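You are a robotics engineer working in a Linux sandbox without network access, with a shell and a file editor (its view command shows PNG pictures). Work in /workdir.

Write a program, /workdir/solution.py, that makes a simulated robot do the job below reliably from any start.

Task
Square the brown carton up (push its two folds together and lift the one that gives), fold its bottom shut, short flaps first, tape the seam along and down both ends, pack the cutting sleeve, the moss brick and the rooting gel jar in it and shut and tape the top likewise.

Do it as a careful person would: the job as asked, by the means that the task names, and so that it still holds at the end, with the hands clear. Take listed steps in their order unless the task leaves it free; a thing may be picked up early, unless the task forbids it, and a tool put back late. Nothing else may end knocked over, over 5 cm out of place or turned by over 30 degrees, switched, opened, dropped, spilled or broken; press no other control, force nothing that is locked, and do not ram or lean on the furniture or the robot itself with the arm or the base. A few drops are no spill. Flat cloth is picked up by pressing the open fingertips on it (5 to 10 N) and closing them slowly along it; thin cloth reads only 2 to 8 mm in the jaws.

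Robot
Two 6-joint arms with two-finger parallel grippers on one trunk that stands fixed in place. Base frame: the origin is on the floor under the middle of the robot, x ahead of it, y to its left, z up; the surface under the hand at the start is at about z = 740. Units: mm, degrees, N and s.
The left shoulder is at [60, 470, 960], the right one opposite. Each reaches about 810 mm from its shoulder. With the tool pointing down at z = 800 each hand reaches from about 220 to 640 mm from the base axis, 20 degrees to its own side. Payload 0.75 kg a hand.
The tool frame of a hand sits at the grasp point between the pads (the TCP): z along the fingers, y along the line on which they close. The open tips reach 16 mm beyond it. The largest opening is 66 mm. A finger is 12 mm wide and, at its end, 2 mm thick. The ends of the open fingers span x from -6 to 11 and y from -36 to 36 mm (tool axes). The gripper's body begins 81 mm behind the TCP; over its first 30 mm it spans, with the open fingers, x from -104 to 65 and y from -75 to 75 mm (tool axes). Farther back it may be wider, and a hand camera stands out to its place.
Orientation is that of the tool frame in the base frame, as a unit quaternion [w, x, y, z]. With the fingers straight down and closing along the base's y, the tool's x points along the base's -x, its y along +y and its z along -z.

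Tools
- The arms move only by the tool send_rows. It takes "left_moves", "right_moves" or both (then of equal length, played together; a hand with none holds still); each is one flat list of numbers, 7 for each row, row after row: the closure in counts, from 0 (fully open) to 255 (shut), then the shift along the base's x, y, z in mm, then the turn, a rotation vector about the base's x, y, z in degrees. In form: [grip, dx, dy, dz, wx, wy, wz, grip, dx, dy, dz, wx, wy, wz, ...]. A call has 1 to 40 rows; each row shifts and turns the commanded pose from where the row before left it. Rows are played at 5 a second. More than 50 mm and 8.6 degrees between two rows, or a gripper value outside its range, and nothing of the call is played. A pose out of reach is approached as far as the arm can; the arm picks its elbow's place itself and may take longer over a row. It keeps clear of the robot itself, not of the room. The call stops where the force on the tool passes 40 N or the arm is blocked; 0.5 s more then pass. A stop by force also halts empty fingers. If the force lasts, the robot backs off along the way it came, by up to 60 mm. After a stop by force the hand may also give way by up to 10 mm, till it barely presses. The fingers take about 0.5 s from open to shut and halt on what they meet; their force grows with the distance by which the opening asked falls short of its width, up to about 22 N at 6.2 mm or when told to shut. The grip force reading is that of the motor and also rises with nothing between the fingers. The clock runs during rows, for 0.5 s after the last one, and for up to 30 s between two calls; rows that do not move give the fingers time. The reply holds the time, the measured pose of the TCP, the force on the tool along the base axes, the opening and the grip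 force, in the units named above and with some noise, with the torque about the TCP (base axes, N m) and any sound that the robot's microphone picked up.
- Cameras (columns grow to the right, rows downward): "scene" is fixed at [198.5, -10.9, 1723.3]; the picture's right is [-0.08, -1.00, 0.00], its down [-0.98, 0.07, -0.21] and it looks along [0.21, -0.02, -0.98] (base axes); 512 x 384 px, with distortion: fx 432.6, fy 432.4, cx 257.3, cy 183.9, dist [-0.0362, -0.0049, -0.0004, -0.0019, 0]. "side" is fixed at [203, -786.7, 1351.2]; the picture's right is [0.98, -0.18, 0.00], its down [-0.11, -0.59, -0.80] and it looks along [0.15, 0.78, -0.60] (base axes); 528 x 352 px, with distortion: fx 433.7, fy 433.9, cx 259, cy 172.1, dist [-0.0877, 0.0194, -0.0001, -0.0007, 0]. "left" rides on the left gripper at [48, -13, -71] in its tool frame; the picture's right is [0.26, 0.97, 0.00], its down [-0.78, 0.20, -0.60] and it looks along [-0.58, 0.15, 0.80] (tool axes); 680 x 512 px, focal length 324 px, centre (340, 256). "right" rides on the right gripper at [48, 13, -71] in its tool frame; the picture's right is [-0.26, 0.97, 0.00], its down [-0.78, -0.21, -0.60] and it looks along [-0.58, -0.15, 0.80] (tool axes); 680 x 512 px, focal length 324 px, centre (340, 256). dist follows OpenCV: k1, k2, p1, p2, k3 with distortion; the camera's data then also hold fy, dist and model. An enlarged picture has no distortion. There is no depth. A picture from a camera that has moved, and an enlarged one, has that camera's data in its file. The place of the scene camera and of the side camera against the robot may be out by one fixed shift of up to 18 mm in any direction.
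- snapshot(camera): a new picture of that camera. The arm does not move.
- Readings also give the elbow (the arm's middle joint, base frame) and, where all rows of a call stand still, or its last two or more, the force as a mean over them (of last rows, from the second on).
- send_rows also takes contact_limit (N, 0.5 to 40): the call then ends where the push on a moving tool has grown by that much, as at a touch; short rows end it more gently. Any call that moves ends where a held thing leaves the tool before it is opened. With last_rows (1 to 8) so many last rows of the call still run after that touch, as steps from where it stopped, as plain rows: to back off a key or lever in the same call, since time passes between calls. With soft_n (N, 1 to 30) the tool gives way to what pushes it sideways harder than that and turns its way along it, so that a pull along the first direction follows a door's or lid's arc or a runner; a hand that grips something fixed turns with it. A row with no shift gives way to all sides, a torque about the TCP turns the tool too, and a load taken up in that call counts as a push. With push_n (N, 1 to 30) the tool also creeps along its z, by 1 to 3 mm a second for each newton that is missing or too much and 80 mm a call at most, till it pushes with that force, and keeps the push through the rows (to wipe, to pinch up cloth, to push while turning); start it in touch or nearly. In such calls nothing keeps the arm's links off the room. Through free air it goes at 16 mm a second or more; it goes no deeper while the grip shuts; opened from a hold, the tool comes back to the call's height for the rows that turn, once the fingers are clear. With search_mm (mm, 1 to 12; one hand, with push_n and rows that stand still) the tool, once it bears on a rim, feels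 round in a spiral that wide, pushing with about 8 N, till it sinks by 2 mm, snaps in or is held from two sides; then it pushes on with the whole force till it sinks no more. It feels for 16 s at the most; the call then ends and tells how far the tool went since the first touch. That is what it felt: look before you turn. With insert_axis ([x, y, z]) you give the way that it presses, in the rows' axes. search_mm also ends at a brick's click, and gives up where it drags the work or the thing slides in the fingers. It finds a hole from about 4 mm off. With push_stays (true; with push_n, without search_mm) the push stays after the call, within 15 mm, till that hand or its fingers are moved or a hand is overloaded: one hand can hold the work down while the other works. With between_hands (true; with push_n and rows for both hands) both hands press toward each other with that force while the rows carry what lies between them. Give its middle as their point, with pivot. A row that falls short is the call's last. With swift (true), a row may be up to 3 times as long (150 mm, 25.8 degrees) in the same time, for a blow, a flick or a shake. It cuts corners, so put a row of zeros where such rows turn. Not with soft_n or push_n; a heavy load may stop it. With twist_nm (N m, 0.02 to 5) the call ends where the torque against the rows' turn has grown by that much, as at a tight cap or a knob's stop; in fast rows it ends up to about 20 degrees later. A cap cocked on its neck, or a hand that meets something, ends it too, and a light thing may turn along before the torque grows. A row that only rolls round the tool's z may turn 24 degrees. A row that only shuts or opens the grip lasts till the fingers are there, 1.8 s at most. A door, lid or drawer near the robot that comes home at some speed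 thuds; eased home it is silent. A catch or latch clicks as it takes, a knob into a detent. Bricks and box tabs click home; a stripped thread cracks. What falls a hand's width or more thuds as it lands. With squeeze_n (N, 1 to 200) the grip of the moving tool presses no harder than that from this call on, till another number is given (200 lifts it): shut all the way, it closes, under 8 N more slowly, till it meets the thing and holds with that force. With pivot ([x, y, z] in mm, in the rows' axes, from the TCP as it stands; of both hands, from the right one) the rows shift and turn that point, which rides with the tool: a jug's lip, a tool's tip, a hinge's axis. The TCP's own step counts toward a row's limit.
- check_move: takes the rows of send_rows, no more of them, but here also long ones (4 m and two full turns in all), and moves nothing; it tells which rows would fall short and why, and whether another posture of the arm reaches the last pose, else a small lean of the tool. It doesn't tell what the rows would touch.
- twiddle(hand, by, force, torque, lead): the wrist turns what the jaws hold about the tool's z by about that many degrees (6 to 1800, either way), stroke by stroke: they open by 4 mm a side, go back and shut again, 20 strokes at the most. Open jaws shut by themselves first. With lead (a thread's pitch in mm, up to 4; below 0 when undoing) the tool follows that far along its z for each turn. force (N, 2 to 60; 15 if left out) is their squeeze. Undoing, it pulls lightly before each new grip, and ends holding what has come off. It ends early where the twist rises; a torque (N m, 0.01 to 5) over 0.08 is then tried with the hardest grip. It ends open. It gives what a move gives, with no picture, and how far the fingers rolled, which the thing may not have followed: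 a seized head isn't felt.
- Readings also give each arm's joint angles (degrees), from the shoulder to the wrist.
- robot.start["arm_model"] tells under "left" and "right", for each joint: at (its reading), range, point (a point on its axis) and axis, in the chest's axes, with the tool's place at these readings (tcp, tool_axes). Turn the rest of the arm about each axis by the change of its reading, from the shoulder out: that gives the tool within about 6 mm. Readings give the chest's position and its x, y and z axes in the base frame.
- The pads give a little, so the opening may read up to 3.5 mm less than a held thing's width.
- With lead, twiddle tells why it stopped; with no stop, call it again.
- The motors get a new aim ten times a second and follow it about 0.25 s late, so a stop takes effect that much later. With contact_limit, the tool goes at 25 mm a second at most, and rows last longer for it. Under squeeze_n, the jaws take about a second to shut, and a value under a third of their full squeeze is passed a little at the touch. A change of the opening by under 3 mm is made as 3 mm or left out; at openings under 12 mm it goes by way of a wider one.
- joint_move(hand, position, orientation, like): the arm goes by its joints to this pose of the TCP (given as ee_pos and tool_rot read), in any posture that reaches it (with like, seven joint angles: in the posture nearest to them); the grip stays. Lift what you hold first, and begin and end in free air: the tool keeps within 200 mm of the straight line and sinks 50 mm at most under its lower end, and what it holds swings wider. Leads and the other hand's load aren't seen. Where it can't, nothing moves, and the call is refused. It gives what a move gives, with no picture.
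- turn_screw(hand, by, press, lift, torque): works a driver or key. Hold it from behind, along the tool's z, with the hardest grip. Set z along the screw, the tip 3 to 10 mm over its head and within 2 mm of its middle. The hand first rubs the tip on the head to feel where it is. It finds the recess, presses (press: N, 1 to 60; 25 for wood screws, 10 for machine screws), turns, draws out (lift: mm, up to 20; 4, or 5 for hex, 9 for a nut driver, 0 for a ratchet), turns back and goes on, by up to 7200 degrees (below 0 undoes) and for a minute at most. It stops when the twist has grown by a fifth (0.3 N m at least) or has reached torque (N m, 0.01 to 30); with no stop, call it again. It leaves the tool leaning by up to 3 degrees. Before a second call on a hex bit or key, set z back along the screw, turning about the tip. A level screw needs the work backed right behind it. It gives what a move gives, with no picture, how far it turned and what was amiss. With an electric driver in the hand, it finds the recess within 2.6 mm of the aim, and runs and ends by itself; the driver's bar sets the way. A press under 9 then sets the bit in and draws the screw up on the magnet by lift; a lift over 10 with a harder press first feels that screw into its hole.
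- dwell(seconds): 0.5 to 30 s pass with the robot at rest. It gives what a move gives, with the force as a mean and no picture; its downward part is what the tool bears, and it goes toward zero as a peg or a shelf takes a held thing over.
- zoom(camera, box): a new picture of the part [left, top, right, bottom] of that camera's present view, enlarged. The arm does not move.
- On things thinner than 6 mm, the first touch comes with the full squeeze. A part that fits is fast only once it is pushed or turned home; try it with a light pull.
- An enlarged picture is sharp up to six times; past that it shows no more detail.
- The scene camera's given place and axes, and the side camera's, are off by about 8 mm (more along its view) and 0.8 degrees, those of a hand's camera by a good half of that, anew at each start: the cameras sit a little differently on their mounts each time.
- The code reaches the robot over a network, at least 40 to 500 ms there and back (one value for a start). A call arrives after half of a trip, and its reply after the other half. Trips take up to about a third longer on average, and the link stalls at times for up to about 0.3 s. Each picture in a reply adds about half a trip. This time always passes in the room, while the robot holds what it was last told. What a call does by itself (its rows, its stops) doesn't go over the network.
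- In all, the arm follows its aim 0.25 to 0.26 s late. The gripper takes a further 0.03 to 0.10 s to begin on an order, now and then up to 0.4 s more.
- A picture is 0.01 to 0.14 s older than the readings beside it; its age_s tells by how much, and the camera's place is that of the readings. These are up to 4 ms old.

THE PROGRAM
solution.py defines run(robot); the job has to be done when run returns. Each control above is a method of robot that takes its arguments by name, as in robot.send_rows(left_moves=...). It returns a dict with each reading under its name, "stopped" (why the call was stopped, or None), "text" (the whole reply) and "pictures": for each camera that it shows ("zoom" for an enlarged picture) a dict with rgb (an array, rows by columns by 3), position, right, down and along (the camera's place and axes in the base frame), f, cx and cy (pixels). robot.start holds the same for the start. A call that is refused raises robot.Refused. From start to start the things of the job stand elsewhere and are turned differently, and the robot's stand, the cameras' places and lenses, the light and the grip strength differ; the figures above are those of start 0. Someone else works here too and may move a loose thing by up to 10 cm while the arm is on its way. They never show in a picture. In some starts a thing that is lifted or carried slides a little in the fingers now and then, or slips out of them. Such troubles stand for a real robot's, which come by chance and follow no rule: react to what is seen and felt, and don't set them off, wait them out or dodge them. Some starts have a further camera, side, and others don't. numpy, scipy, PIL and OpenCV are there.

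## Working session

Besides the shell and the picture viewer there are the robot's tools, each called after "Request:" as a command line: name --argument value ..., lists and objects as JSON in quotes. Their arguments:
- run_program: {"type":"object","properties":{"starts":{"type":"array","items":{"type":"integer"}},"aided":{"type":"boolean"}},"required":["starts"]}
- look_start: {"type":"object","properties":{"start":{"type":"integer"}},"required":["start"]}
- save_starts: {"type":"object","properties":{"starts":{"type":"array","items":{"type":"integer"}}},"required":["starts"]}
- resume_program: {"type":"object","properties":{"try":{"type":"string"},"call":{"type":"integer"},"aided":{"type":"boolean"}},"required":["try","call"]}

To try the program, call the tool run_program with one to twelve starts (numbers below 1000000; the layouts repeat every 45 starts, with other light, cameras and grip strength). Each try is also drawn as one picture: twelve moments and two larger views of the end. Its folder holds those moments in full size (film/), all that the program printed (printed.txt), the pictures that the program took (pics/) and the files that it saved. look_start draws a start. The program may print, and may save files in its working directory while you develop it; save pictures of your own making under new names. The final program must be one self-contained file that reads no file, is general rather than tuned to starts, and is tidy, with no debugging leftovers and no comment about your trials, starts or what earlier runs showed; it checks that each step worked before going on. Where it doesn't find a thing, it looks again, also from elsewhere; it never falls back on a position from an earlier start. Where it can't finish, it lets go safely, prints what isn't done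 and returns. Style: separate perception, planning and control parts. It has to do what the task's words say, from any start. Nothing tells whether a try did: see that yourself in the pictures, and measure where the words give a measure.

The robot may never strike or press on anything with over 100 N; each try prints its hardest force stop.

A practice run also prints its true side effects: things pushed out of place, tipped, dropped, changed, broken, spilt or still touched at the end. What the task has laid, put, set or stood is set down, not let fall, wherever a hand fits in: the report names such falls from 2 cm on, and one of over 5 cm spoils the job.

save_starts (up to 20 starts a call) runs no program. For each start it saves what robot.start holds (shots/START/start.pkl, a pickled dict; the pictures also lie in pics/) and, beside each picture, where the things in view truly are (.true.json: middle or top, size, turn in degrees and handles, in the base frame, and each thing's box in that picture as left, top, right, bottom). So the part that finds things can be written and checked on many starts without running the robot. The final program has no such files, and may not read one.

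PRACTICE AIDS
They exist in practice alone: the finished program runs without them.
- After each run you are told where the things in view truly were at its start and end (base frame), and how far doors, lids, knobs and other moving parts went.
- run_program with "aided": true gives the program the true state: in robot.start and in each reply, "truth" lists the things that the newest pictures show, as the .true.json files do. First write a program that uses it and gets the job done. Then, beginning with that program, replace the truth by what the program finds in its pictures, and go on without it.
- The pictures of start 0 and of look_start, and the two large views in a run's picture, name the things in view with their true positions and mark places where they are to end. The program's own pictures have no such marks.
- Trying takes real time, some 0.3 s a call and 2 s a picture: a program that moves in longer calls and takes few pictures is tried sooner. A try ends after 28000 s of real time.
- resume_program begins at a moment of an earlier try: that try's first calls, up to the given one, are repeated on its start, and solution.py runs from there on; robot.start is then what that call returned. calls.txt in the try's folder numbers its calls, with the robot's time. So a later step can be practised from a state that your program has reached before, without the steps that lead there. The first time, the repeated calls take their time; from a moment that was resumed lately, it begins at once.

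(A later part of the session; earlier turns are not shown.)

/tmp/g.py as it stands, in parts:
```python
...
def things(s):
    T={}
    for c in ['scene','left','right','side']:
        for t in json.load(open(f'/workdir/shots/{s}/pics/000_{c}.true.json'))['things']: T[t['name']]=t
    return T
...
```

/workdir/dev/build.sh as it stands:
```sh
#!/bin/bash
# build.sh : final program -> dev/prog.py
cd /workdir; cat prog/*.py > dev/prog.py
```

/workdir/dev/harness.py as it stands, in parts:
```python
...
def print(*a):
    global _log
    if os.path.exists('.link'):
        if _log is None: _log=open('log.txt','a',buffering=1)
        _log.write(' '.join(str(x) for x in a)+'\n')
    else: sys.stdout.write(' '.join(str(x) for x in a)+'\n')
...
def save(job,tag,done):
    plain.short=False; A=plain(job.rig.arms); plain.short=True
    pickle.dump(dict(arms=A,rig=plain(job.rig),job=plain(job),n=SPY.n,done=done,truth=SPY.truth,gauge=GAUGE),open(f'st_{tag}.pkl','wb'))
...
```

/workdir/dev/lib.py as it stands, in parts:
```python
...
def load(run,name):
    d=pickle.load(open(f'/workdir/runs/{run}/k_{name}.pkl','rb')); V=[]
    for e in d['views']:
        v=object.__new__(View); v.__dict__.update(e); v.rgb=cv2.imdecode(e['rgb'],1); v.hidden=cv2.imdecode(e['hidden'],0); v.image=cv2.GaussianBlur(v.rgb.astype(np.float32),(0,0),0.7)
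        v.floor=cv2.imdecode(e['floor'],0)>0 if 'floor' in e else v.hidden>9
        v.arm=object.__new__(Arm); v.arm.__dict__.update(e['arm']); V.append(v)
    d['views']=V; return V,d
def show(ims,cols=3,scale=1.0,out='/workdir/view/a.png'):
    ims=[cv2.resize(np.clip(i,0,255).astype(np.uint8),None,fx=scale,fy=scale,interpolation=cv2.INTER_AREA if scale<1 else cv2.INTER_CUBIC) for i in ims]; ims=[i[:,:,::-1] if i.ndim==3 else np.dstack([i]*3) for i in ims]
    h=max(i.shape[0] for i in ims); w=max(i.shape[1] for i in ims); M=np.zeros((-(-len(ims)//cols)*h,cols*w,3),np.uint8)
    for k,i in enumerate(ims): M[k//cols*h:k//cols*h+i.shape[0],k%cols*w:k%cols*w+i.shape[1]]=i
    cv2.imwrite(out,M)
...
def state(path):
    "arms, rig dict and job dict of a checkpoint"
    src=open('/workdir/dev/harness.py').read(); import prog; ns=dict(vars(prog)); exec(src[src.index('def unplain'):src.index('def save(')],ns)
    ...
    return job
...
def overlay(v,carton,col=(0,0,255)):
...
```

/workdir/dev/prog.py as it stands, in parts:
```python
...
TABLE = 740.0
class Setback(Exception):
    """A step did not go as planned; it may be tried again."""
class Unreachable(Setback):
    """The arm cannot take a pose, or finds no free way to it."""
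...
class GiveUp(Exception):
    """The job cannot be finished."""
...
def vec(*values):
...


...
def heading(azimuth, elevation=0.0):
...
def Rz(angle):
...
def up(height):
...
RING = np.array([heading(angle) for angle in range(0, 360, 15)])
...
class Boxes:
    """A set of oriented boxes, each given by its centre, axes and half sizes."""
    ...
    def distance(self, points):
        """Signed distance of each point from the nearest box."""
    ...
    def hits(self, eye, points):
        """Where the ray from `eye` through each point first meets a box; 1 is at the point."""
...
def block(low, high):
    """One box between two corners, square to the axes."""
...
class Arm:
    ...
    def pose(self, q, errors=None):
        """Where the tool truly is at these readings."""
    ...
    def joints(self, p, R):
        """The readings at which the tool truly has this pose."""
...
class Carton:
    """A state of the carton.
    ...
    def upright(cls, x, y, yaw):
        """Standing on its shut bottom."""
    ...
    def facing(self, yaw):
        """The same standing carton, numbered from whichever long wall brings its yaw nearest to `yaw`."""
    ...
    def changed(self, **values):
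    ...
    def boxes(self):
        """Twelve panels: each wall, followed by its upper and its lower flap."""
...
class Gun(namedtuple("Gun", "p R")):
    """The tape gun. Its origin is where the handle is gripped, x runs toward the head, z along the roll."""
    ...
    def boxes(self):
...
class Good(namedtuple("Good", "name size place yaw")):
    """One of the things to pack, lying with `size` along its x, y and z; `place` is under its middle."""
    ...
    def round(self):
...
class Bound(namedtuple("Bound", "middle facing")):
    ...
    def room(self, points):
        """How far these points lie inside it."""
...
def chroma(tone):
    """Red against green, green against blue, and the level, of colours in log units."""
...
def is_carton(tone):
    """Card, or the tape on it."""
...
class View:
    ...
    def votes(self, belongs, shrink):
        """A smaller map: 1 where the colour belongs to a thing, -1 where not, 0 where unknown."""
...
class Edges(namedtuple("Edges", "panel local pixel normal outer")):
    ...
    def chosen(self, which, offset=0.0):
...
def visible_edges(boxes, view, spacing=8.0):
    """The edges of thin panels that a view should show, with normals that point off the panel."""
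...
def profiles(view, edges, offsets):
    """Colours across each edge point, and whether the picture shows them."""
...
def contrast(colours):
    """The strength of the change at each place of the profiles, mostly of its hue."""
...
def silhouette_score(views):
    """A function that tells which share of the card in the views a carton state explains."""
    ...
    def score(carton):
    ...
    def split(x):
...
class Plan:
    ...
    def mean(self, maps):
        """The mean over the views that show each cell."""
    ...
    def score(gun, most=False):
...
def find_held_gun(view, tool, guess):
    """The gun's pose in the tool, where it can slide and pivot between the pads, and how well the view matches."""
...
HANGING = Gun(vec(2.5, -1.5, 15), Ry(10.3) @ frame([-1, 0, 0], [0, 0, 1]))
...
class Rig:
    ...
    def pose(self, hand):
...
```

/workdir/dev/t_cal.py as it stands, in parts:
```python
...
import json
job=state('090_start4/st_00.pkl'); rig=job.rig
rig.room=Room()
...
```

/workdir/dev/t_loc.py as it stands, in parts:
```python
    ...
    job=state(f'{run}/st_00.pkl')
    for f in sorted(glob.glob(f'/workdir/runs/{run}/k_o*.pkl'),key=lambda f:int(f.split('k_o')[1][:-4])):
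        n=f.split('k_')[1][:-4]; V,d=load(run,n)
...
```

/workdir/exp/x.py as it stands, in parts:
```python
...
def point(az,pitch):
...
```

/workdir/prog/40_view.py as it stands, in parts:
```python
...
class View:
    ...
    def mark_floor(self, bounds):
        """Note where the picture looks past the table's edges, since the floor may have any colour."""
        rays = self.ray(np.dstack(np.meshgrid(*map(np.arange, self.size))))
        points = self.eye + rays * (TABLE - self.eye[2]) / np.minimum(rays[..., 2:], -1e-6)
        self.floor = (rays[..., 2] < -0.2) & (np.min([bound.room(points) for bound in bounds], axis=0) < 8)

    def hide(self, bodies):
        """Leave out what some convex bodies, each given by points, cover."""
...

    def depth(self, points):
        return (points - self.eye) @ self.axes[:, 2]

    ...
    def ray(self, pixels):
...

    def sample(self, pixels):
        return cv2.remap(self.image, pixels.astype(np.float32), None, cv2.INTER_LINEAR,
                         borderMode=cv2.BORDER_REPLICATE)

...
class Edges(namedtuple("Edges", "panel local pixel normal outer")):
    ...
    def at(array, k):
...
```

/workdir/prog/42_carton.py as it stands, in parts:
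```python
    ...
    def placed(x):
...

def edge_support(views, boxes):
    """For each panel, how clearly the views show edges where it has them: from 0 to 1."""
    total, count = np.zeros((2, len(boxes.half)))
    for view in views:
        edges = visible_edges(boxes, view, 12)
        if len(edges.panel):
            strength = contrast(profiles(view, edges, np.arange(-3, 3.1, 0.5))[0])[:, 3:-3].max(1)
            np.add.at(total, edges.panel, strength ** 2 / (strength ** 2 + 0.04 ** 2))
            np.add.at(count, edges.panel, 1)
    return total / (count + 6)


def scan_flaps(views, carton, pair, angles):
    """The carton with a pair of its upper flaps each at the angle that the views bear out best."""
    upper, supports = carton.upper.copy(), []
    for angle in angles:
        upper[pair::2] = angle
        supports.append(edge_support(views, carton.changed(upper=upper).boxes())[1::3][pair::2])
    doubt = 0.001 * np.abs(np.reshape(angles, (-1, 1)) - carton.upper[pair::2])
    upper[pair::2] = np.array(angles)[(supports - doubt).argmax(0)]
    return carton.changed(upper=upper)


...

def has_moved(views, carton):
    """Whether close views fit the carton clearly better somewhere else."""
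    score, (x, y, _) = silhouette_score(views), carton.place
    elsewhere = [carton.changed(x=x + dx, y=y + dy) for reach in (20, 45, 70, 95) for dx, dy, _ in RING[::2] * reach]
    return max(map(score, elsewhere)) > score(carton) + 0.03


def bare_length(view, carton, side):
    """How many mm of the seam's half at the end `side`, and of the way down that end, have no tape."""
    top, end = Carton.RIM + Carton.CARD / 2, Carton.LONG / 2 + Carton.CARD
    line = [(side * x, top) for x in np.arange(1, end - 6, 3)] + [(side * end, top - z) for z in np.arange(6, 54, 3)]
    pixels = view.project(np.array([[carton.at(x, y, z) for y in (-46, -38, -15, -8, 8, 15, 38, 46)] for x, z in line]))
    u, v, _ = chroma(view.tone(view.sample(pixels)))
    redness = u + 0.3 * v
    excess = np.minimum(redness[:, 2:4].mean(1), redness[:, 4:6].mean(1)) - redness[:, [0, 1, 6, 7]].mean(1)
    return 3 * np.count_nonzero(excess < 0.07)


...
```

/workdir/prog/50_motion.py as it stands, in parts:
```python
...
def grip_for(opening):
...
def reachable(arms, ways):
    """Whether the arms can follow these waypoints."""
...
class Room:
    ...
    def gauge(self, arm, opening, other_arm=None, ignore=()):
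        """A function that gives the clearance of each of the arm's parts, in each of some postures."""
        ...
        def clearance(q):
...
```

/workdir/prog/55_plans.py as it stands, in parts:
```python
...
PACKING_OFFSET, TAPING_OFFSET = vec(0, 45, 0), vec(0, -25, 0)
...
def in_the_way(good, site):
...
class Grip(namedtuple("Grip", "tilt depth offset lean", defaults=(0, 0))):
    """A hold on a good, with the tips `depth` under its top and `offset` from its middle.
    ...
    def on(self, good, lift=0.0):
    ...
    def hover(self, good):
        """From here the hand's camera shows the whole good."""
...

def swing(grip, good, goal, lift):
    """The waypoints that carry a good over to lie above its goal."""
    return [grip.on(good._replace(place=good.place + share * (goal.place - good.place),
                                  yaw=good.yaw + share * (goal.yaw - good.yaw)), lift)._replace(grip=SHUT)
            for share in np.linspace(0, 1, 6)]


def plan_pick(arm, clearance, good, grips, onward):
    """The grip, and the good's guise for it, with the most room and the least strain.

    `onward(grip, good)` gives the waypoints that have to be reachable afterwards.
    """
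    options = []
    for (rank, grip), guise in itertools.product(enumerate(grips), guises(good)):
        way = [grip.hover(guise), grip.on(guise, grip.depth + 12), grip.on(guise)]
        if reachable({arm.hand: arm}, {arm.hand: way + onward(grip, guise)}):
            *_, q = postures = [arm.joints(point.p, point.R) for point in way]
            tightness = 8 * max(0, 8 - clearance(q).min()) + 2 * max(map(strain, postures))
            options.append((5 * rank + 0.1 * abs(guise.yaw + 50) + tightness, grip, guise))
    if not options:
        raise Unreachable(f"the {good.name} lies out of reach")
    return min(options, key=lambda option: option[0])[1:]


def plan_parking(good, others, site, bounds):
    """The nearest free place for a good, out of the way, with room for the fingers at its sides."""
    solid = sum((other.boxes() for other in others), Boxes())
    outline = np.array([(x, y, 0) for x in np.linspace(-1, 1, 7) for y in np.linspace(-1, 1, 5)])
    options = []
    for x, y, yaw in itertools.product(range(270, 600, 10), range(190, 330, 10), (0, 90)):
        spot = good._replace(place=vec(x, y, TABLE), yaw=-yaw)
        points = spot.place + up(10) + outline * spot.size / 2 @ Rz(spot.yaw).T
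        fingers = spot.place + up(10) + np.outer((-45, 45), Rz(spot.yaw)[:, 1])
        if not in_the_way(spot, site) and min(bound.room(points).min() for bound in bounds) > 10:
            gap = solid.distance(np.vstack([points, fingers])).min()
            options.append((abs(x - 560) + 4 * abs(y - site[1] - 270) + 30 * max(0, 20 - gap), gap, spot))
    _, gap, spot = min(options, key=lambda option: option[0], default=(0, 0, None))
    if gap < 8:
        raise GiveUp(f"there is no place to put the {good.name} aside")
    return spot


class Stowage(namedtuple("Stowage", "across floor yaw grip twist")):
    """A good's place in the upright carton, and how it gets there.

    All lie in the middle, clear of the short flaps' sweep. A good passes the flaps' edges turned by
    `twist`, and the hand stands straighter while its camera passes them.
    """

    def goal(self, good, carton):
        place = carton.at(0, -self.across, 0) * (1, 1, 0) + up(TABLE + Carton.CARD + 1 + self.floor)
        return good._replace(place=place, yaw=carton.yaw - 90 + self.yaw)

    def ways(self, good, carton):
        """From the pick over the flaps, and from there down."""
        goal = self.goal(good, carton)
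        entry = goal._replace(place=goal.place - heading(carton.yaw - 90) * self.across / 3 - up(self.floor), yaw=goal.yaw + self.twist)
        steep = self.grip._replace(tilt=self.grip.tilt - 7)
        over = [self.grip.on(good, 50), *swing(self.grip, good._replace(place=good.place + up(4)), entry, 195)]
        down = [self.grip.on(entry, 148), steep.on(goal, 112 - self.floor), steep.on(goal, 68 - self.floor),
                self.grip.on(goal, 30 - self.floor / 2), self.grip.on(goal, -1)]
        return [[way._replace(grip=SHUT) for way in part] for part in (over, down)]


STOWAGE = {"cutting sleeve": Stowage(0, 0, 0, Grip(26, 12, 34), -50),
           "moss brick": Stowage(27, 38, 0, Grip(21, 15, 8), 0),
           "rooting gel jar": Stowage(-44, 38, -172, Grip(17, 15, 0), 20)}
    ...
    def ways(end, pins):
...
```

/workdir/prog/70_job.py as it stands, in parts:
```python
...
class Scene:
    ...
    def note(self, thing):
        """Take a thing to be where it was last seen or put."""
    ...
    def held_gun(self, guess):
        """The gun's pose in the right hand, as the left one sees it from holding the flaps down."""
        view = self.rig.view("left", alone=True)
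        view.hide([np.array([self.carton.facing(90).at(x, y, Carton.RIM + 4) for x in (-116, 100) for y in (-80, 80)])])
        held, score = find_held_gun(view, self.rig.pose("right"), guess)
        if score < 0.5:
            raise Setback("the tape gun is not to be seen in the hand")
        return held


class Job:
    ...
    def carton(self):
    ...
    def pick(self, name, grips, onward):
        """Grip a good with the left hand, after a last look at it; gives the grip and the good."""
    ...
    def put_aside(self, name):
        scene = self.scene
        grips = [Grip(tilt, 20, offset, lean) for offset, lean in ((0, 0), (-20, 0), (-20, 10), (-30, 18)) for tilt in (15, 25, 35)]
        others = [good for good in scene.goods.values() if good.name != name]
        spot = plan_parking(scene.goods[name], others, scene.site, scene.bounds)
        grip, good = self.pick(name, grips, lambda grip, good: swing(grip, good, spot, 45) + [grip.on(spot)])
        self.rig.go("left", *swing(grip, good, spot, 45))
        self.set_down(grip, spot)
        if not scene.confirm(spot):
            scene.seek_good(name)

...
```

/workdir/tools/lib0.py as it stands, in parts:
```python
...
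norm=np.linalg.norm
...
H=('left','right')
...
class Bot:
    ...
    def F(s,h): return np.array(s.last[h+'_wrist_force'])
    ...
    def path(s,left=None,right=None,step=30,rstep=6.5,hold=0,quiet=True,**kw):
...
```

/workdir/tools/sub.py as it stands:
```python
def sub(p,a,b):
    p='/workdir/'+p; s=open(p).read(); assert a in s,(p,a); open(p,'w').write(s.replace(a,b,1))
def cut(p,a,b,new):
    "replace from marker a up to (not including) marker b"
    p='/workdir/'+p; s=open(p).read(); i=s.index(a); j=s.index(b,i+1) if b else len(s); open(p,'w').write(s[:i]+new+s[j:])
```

View /workdir/runs/099_start8/film.png

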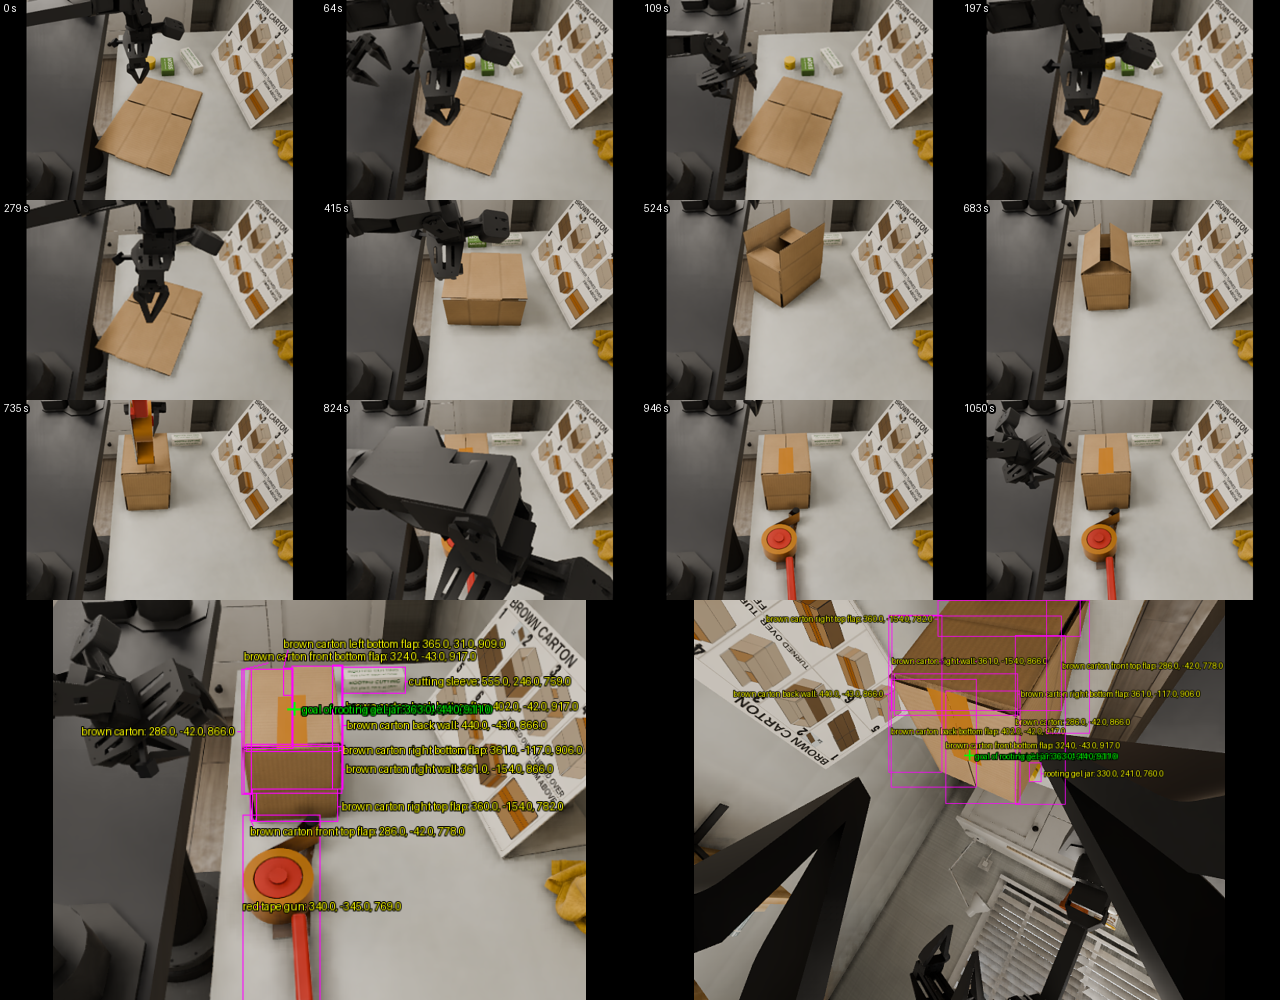

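```bash
cd /workdir/dev && cat > t_x.py <<'E'
from lib import *
for r in sorted(glob.glob('/workdir/runs/09[09]_*')):
    r=r.split('/')[-1]
    job=state(r+'/st_00.pkl'); s=job.scene; n,l,f=s.bounds
    def cross(b,axis,other):
        p=np.array([0,0,TABLE]); p[1-axis]=other; h=heading(b.facing); return round(((b.middle-p)@h)/h[axis])
    print(r,'near',cross(n,0,250),'left',cross(l,1,300),cross(l,1,550),'foot',cross(f,0,200),cross(f,0,300),'mid',f.middle[:2],f.facing,'site',s.site[:2])
ims=[]
for run,n in (('099_start13','h382'),('099_start39','h641'),('099_start4','h380')):
    V,d=load(run,n); c=Carton(*d['guess']); score=silhouette_score(V); x,y,_=c.place
    el=[c.changed(x=x+dx,y=y+dy) for reach in (20,45,70,95) for dx,dy,_ in RING[::2]*reach]; b=max(el,key=score); print(c.state[:4],score(c),score(b),b.place-c.place)
    for v in V: ims+=[overlay(v,c),(v.votes(is_carton,1)+1)*127]
show(ims,4,0.5)
E
python t_x.py
```

```text
090_start10 near 222 left 340 340 foot 626 647 mid [596.  60.] -12 site [370. -15.]
090_start21 near 196 left 386 386 foot 617 610 mid [622. 124.] 4 site [370. -15.]
090_start28 near 282 left 442 442 foot 755 773 mid [754. 194.] -10 site [382. -15.]
090_start33 near 232 left 442 442 foot 632 632 mid [632. 200.] 0 site [370. -15.]
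090_start4 near 234 left 290 290 foot 680 690 mid [654. -46.] -6 site [370. -15.]
090_start7 near 190 left 346 346 foot 590 583 mid [598.  86.] 4 site [370. -15.]
099_start13 near 205 left 340 340 foot 573 563 mid [586.  80.] 6 site [370. -15.]
099_start21 near 182 left 386 386 foot 617 610 mid [622. 126.] 4 site [370. -15.]
099_start26 near 208 left 288 288 foot 559 538 mid [ 628. -124.] 12 site [370. -15.]
099_start39 near 280 left 394 394 foot 777 802 mid [742.  58.] -14 site [380. -15.]
099_start4 near 236 left 290 290 foot 676 683 mid [658. -56.] -4 site [370. -15.]
099_start41 near 272 left 340 340 foot 733 740 mid [726.  98.] -4 site [372. -15.]
099_start7 near 190 left 346 346 foot 592 585 mid [600.  88.] 4 site [370. -15.]
099_start8 near 238 left 342 342 foot 652 638 mid [688. -56.] 8 site [370. -15.]
[369.9 -44.5 868.3 135.4] 0.87439173 0.9182808 [ 0. 45.  0.]
[378.4  -8.9 793.3  47.6] 0.92444617 0.96091604 [ 10.  -17.3   0. ]
[369.2 -44.9 868.3 135.7] 0.90557146 0.9377967 [10.  17.3  0. ]
```

View /workdir/view/a.png

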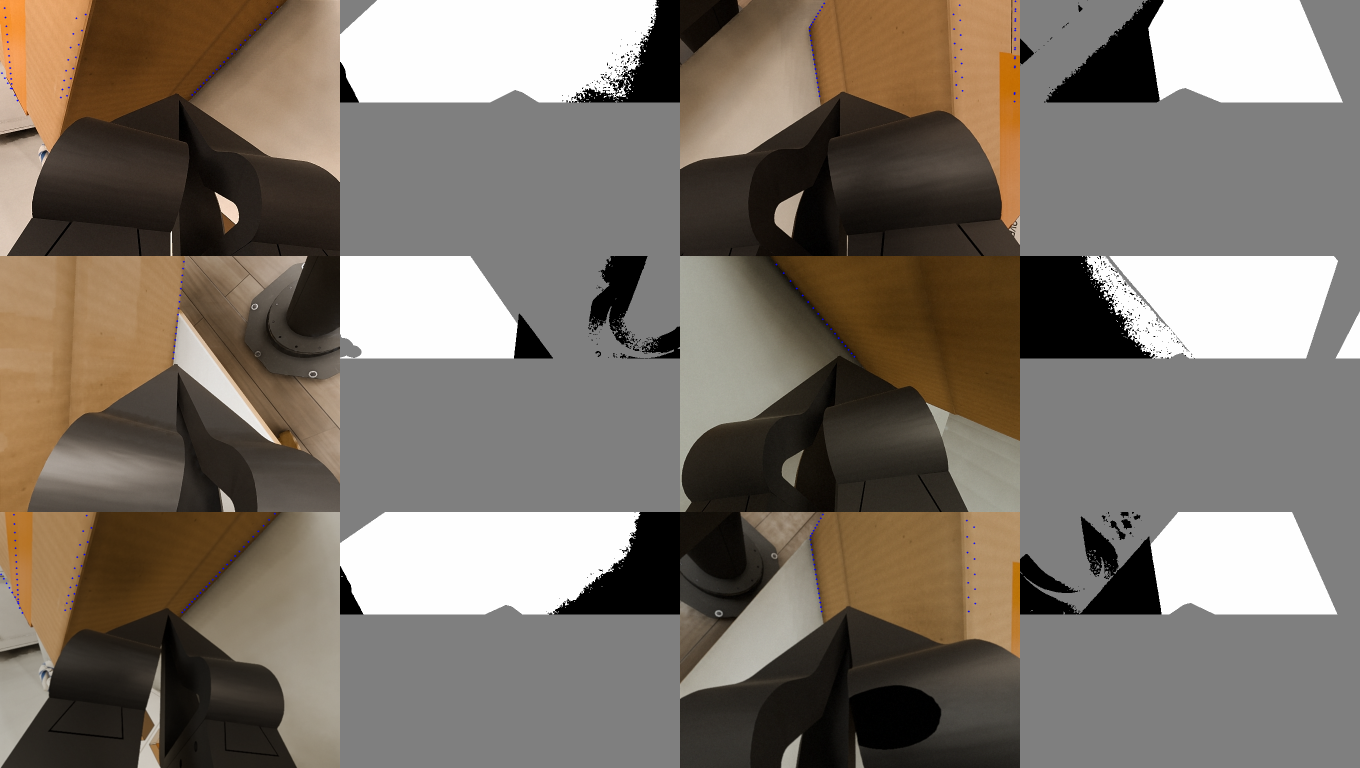

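```bash
cd /workdir/dev && cat > t_x.py <<'E'
from lib import *
import prog
rng=np.random.default_rng(0); F=sorted(glob.glob('/workdir/runs/099_*/k_h*.pkl')); print(len(F))
def strict(tone):
    u,v,l=chroma(tone); return is_carton(tone)&(u>0.13)
def gain(V,c,belongs):
    old=prog.is_carton; prog.is_carton=belongs; score=silhouette_score(V); prog.is_carton=old
    x,y,_=c.place
    return max(score(c.changed(x=x+dx,y=y+dy)) for reach in (20,45,70,95) for dx,dy,_ in RING[::2]*reach)-score(c)
def sup(V,c):
    t=n=0
    for v in V:
        e=visible_edges(c.boxes(),v,8); e=e.chosen(e.outer)
        if len(e.panel):
            s=contrast(profiles(v,e,np.arange(-8,8.1,0.5))[0])[:,3:-3].max(1); t+=(s**2/(s**2+0.06**2)).sum(); n+=len(s)
    return t/(n+3)
R=[]
for f in F[::2]+['/workdir/runs/099_start13/k_h382.pkl','/workdir/runs/099_start39/k_h641.pkl','/workdir/runs/099_start4/k_h380.pkl']:
    run,n=f.split('/')[-2],f.split('k_')[-1][:-4]; V,d=load(run,n); c=Carton(*d['guess'])
    s=heading(rng.uniform(0,360))*rng.uniform(30,100); m=c.changed(x=c.place[0]+s[0],y=c.place[1]+s[1])
    R.append([gain(V,c,is_carton),gain(V,c,strict),sup(V,c),gain(V,m,is_carton),gain(V,m,strict),sup(V,m),norm(s),len(V)])
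R=np.array(R); np.save('/tmp/R.npy',R); np.set_printoptions(precision=3)
print('still',np.percentile(R[:,:3],[0,5,50,95,100],axis=0).T); print('moved',np.percentile(R[:,3:6],[0,5,10,25,50,95,100],axis=0).T); print(R[-3:]); print(R[np.argsort(R[:,3])[:12]])
E
time python t_x.py
```

```text
206
still [[-0.08  -0.042 -0.007  0.032  0.044]
 [-0.078 -0.044 -0.01   0.005  0.018]
 [ 0.476  0.647  0.82   0.897  0.924]]
moved [[ 0.003  0.055  0.081  0.143  0.234  0.615  0.831]
 [-0.004  0.038  0.087  0.142  0.245  0.631  0.835]
 [ 0.011  0.022  0.029  0.067  0.141  0.421  0.83 ]]
[[ 0.044 -0.003  0.837  0.053  0.09   0.078 35.059  2.   ]
 [ 0.036 -0.009  0.745  0.323  0.337  0.091 82.087  2.   ]
 [ 0.032 -0.001  0.778  0.083  0.22   0.21  57.165  2.   ]]
[[-0.016 -0.016  0.815  0.003  0.003  0.682 34.162  2.   ]
 [ 0.     0.001  0.868  0.007  0.009  0.83  59.766  2.   ]
 [-0.009 -0.007  0.841  0.023  0.021  0.447 40.183  2.   ]
 [-0.003  0.004  0.796  0.027 -0.004  0.552 33.641  1.   ]
 [-0.025 -0.024  0.787  0.047  0.045  0.152 43.896  2.   ]
 [ 0.044 -0.003  0.837  0.053  0.09   0.078 35.059  2.   ]
 [-0.023 -0.025  0.862  0.062  0.069  0.264 55.553  2.   ]
 [-0.001 -0.001  0.863  0.064  0.065  0.033 55.858  2.   ]
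 [ 0.044 -0.003  0.837  0.074  0.033  0.405 32.351  2.   ]
 [-0.002  0.005  0.547  0.075  0.036  0.413 81.065  2.   ]
 [ 0.007 -0.001  0.637  0.078  0.078  0.249 38.7    2.   ]
 [-0.006 -0.004  0.714  0.083  0.083  0.038 98.352  1.   ]]
real	0m24.958s
user	0m24.784s
sys	0m0.310s
```

```bash
cd /workdir && PYTHONPATH=tools python - <<'E'
from sub import *
cut('prog/42_carton.py','def edge_support(','def scan_flaps','''def edge_clarity(view, edges, reach):
    """How clearly a view shows an edge within `reach` pixels of each edge point: from 0 to 1."""
    if not len(edges.panel):
        return np.zeros(0)
    strength = contrast(profiles(view, edges, np.arange(-reach - 1.5, reach + 1.6, 0.5))[0])[:, 3:-3].max(1)
    return strength ** 2 / (strength ** 2 + 0.04 ** 2)


def edge_support(views, boxes):
    """For each panel, how clearly the views show edges where it has them."""
    total, count = np.zeros((2, len(boxes.half)))
    for view in views:
        edges = visible_edges(boxes, view, 12)
        np.add.at(total, edges.panel, edge_clarity(view, edges, 1.5))
        np.add.at(count, edges.panel, 1)
    return total / (count + 6)


''')
cut('prog/42_carton.py','def has_moved(','def bare_length','''def has_moved(views, carton):
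    """Whether close views fail to show the carton's outline where it should be."""
    found = [(view, visible_edges(carton.boxes(), view)) for view in views]
    clarity = np.concatenate([edge_clarity(view, edges.chosen(edges.outer), 6.5) for view, edges in found])
    return clarity.sum() < 0.62 * (len(clarity) + 3)


''')
sub('prog/40_view.py','''    def depth(self, points):''','''    def hide_solid(self, boxes):
        """Leave out what some boxes cover, however near they are."""
        self.hidden[np.isfinite(boxes.hits(self.eye, self.eye + self.rays().reshape(-1, 3))).reshape(self.hidden.shape)] = 1

    def depth(self, points):''')
sub('prog/40_view.py','''    def sample(self, pixels):''','''    def rays(self):
        return self.ray(np.dstack(np.meshgrid(*map(np.arange, self.size))))

    def sample(self, pixels):''')
sub('prog/40_view.py','''        rays = self.ray(np.dstack(np.meshgrid(*map(np.arange, self.size))))
        points''','''        rays = self.rays()
        points''')
cut('prog/70_job.py','''        view.hide([np.array([self.carton.facing''','''            raise Setback("the tape gun is not to be seen in the hand")''','''        view.hide_solid(block((-118, -85, -130), (120, 85, Carton.RIM + 4)).placed(self.carton.centre, self.carton.facing(90).R))
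        held, score = find_held_gun(view, self.rig.pose("right"), guess)
        if score < 0.5 or norm(held.p - HANGING.p) > 35:
''')
E
dev/build.sh; cd dev; cat > t_x.py <<'E'
from lib import *
rng=np.random.default_rng(0); F=sorted(glob.glob('/workdir/runs/099_*/k_h*.pkl')); R=[]
for f in F:
    run,n=f.split('/')[-2],f.split('k_')[-1][:-4]; V,d=load(run,n); c=Carton(*d['guess'])
    s=heading(rng.uniform(0,360))*rng.uniform(30,100); m=c.changed(x=c.place[0]+s[0],y=c.place[1]+s[1])
    R.append([has_moved(V,c),has_moved(V,m)])
    if R[-1][0]: print(run,n)
print(np.mean(R,0))
for f in sorted(glob.glob('/workdir/runs/099_*/k_g*.pkl')):
    run,n=f.split('/')[-2],f.split('k_')[-1][:-4]; V,d=load(run,n); v=V[0]
    k=max(int(x.split('k_o')[-1][:-4]) for x in glob.glob(f'/workdir/runs/{run}/k_o*.pkl') if int(x.split('k_o')[-1][:-4])<int(n[1:]))
    c=Carton(*pickle.load(open(f'/workdir/runs/{run}/k_o{k}.pkl','rb'))['est'])
    v.hide_solid(block((-118, -85, -130), (120, 85, Carton.RIM + 4)).placed(c.centre, c.facing(90).R))
    h,s=find_held_gun(v,d['tool'],Gun(*d['guess'])); H=Gun(*d['held']); e=h.at(Gun.ROLLER)-H.at(Gun.ROLLER)
    if s<0.7 or abs(e[0])>5 or abs(e[2]-4)>4 or norm(h.p-HANGING.p)>18: print(run,n,e,round(s,2),h.p)
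E
python t_x.py
```

```text
099_start13 h260
099_start4 h624
[0. 1.]
099_start13 g786 [5.3 1.4 5.5] 0.88 [ 7.1 -1.5 19.9]
099_start39 g801 [7.6 1.4 4.1] 0.88 [12.3 -1.5 22.6]
099_start39 g910 [2.2 3.3 4.9] 0.84 [10.9 -1.5 31.5]
```

```bash
cd /workdir && PYTHONPATH=tools python - <<'E'
from sub import *
sub('prog/55_plans.py','itertools.product(range(270, 600, 10), range(190, 330, 10), (0, 90))','itertools.product(range(240, 600, 5), range(200, 330, 10), (0, 90))')
sub('prog/55_plans.py','30 * max(0, 20 - gap)','30 * max(0, 14 - gap)')
E
dev/build.sh; cd dev; cat > t_park.py <<'E'
from lib import *
for r in sorted(glob.glob('/workdir/runs/099_*')+glob.glob('/workdir/runs/090_start[13]?')+glob.glob('/workdir/runs/090_start28')):
    r=r.split('/')[-1]; job=state(r+'/st_00.pkl'); s=job.scene; rig=job.rig; o=[]; t0=time.time()
    grips = [Grip(tilt, 20, offset, lean) for offset, lean in ((0, 0), (-20, 0), (-20, 10), (-30, 18)) for tilt in (15, 25, 35)]
    for name in Good.SIZES:
        good=s.goods[name]
        if not in_the_way(good,s.site): continue
        spot=plan_parking(good,[g for g in s.goods.values() if g.name!=name],s.site,s.bounds)
        cl=rig.gauge("left", grip_for(good.size[1] + 18), ignore=[name], alone=True)
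        grip,g=plan_pick(rig.arms['left'],cl,good,grips,lambda grip, good: swing(grip, good, spot, 45) + [grip.on(spot)])
        w=grip.on(spot); cl2=rig.gauge("left", grip_for(good.size[1] + 18), ignore=[name,'table'], alone=True)
        o.append(f'{spot.place[:2]} {spot.yaw} c{cl2(rig.arms["left"].joints(w.p,w.R)).min():.0f}'); s.note(spot)
    c=Carton.upright(*(s.site+PACKING_OFFSET)[:2],90); s.note(c)
    for name,st in STOWAGE.items():
        good=s.goods[name]; cl=rig.gauge("left", grip_for(good.size[1] + 18), ignore=[name,'table'], alone=True)
        try: grip,g=plan_pick(rig.arms['left'],cl,good,[st.grip],lambda _, good: sum(st.ways(good, c), [])); w=grip.on(g); o.append(f'| y{g.yaw:.0f} c{cl(rig.arms["left"].joints(w.p,w.R)).min():.0f}')
        except Unreachable as e: o.append(str(e))
        del rig.room.things[name]
    print(r,*o,round(time.time()-t0))
E
python t_park.py; ls ../runs/099_start8/pics | grep -c side; ls ../runs/099_start*/pics | grep side | head -3; ls ../runs/099_start8/film
```

```text
090_start10 [550. 250.] 0 c66 [420. 250.] 0 c56 [335. 250.] 0 c41 | y0 c50 | y-180 c30 | y-120 c46 1
090_start28 [560. 250.] 0 c18 [430. 260.] -90 c11 [365. 250.] 0 c36 | y0 c60 | y-90 c-5 | y-90 c41 1
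090_start33 [560. 260.] -90 c41 [480. 250.] 0 c52 [395. 250.] 0 c41 | y-90 c0 | y0 c28 | y-90 c41 1
099_start13 [485. 250.] 0 c81 [355. 250.] 0 c56 [270. 250.] 0 c-3 | y0 c32 | y-180 c28 | y-120 c21 1
099_start21 [560. 260.] -90 c27 [480. 250.] 0 c52 [395. 250.] 0 c41 | y-90 c0 | y0 c28 | y-90 c41 1
099_start26 [460. 250.] 0 c152 [330. 250.] 0 c36 [245. 250.] 0 c-7 | y0 c27 | y-180 c27 | y-150 c13 1
099_start39 [560. 250.] 0 c75 [430. 250.] 0 c56 [560. 310.] -90 c35 | y0 c-6 | y-180 c30 | y-60 c115 1
099_start4 [560. 250.] 0 c92 [430. 250.] 0 c56 [345. 250.] 0 c41 | y0 c51 | y-180 c35 | y-120 c46 1
099_start41 [560. 250.] 0 c84 [430. 250.] 0 c75 [345. 250.] 0 c41 | y0 c51 | y-180 c34 | y-120 c46 1
099_start7 [550. 260.] -90 c11 [470. 250.] 0 c52 [385. 250.] 0 c41 | y-90 c0 | y0 c28 | y-90 c41 1
099_start8 [560. 250.] 0 c100 [430. 250.] 0 c56 [345. 250.] 0 c41 | y0 c52 | y-180 c35 | y-90 c41 1
2
000_side.json
000_side.png
000_side.json
00_0s.png
01_64s.png
02_109s.png
03_197s.png
04_279s.png
05_415s.png
06_524s.png
07_683s.png
08_735s.png
09_824s.png
10_946s.png
11_1050s.png
```

```bash
cd /workdir && PYTHONPATH=tools python - <<'E'
from sub import *
cut('prog/55_plans.py','def plan_parking(','class Stowage','''def plan_parking(good, others, site, bounds):
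    """A free place for a good, out of the way, with room for the fingers at its sides and at the others'."""

    def with_fingers(good):
        return good._replace(size=vec(*good.size) + (0, 0 if good.round else 40, 0))

    def outline(good):
        grid = np.array([(x, y, 0) for x in np.linspace(-1, 1, 7) for y in np.linspace(-1, 1, 5)])
        return good.place + up(10) + grid * good.size / 2 @ Rz(good.yaw).T

    solid, spacious = (sum((each.boxes() for each in goods), Boxes()) for goods in (others, map(with_fingers, others)))
    options = []
    for x, y, yaw in itertools.product(range(240, 600, 5), range(200, 330, 10), (0, -90)):
        spot = good._replace(place=vec(x, y, TABLE), yaw=yaw)
        if not in_the_way(spot, site) and min(bound.room(outline(spot)).min() for bound in bounds) > 10:
            gap = min(solid.distance(outline(with_fingers(spot))).min(), spacious.distance(outline(spot)).min())
            options.append((abs(x - 560) + 4 * abs(y - site[1] - 270) - yaw + 30 * max(0, 14 - gap), gap, spot))
    _, gap, spot = min(options, key=lambda option: option[0], default=(0, 0, None))
    if gap < 6:
        raise GiveUp(f"there is no place to put the {good.name} aside")
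    return spot


''')
cut('prog/55_plans.py','''        way = [grip.hover(guise)''','''    if not options:
        raise Unreachable(f"the {good.name} lies''','''        way = [grip.hover(guise), grip.on(guise, grip.depth + 12), grip.on(guise), *onward(grip, guise)]
        if reachable({arm.hand: arm}, {arm.hand: way}):
            postures = np.array([arm.joints(point.p, point.R) for point in (*way[:3], way[-1])])
            tightness = 8 * np.maximum(0, 8 - clearance(postures[2:]).min(1)).sum() + 2 * max(map(strain, postures))
            options.append((5 * rank + 0.1 * abs(guise.yaw + 50) + tightness, grip, guise))
''')
sub('prog/55_plans.py','''def swing(grip, good, goal, lift):''','''def laid_at(spot, good):
    """How a good ends up at a spot; a round one need not be turned."""
    return spot._replace(yaw=good.yaw) if good.round else spot


def swing(grip, good, goal, lift):''')
sub('prog/70_job.py','''        grip, good = self.pick(name, grips, lambda grip, good: swing(grip, good, spot, 45) + [grip.on(spot)])
''','''        grip, good = self.pick(name, grips, lambda grip, good: swing(grip, good, laid_at(spot, good), 45) + [grip.on(laid_at(spot, good))])
        spot = laid_at(spot, good)
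''')
sub('dev/t_park.py','''swing(grip, good, spot, 45) + [grip.on(spot)])''','''swing(grip, good, laid_at(spot,good), 45) + [grip.on(laid_at(spot,good))]); spot=laid_at(spot,g)''')
sub('dev/t_park.py','''{spot.yaw} c''','''{spot.yaw:.0f} c''')
E
dev/build.sh; cd dev; python t_park.py; python - <<'E'
import cv2,glob,numpy as np
from lib import show
ims=[cv2.imread(f)[:,:,::-1] for f in ['/workdir/runs/099_start8/film/08_735s.png']+sorted(glob.glob('/workdir/runs/099_start39/pics/*_scene.png'))[:0]]
import os
fs=sorted(glob.glob('/workdir/runs/099_start39/pics/*_scene.png'),key=lambda f:int(os.path.basename(f).split('_')[0]))
print(len(fs),[os.path.basename(f) for f in fs[:30]])
E
```

```text
090_start10 [550. 250.] 0 c66 [420. 250.] 0 c56 [335. 250.] -150 c10 | y0 c50 | y-180 c30 | y-120 c46 2
090_start28 [560. 260.] 0 c26 [430. 270.] 0 c15 [345. 250.] 30 c32 | y0 c51 | y-180 c43 | y-120 c46 2
090_start33 [550. 270.] 0 c34 [420. 250.] 0 c15 [335. 250.] 30 c23 | y0 c52 | y-180 c30 | y-120 c46 2
099_start13 [485. 250.] 0 c81 [355. 250.] 0 c56 [270. 250.] -150 c10 | y0 c32 | y-180 c28 | y-120 c21 2
099_start21 [530. 250.] 0 c83 [400. 250.] 0 c54 [315. 250.] 30 c23 | y0 c52 | y-180 c28 | y-120 c46 2
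099_start26 [460. 250.] 0 c152 [330. 250.] 0 c36 [245. 250.] -150 c10 | y0 c27 | y-180 c27 | y-150 c13 2
099_start39 [560. 250.] 0 c75 [430. 250.] 0 c56 [345. 250.] 30 c23 | y0 c51 | y-180 c30 | y-120 c46 2
099_start4 [560. 250.] 0 c96 [430. 250.] 0 c56 [345. 250.] 30 c23 | y0 c51 | y-180 c35 | y-120 c46 2
099_start41 [560. 250.] 0 c84 [430. 250.] 0 c75 [345. 250.] 30 c23 | y0 c51 | y-180 c34 | y-120 c46 2
099_start7 [505. 250.] 0 c83 [375. 250.] 0 c56 [290. 250.] 30 c14 | y0 c42 | y-180 c28 | y-120 c41 2
099_start8 [560. 250.] 0 c100 [430. 250.] 0 c56 [345. 250.] 30 c23 | y0 c52 | y-180 c35 | y-90 c41 2
67 ['000_scene.png', '182_scene.png', '197_scene.png', '234_scene.png', '254_scene.png', '268_scene.png', '284_scene.png', '298_scene.png', '310_scene.png', '324_scene.png', '337_scene.png', '350_scene.png', '378_scene.png', '382_scene.png', '388_scene.png', '407_scene.png', '422_scene.png', '435_scene.png', '448_scene.png', '459_scene.png', '487_scene.png', '493_scene.png', '498_scene.png', '516_scene.png', '530_scene.png', '542_scene.png', '555_scene.png', '580_scene.png', '608_scene.png', '635_scene.png']
```

```bash
cd /workdir/dev; python - <<'E'
import cv2,glob,numpy as np
from lib import *
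ims=[cv2.imread(f'/workdir/runs/099_start39/pics/{n}_scene.png')[:,:,::-1] for n in (378,382,388)]
V,d=load('099_start8','u395'); ims+=[v.rgb for v in V]
V,d=load('099_start8','u399'); ims+=[v.rgb for v in V]
show(ims,3,0.9)
E
```

```text
(no output)
```

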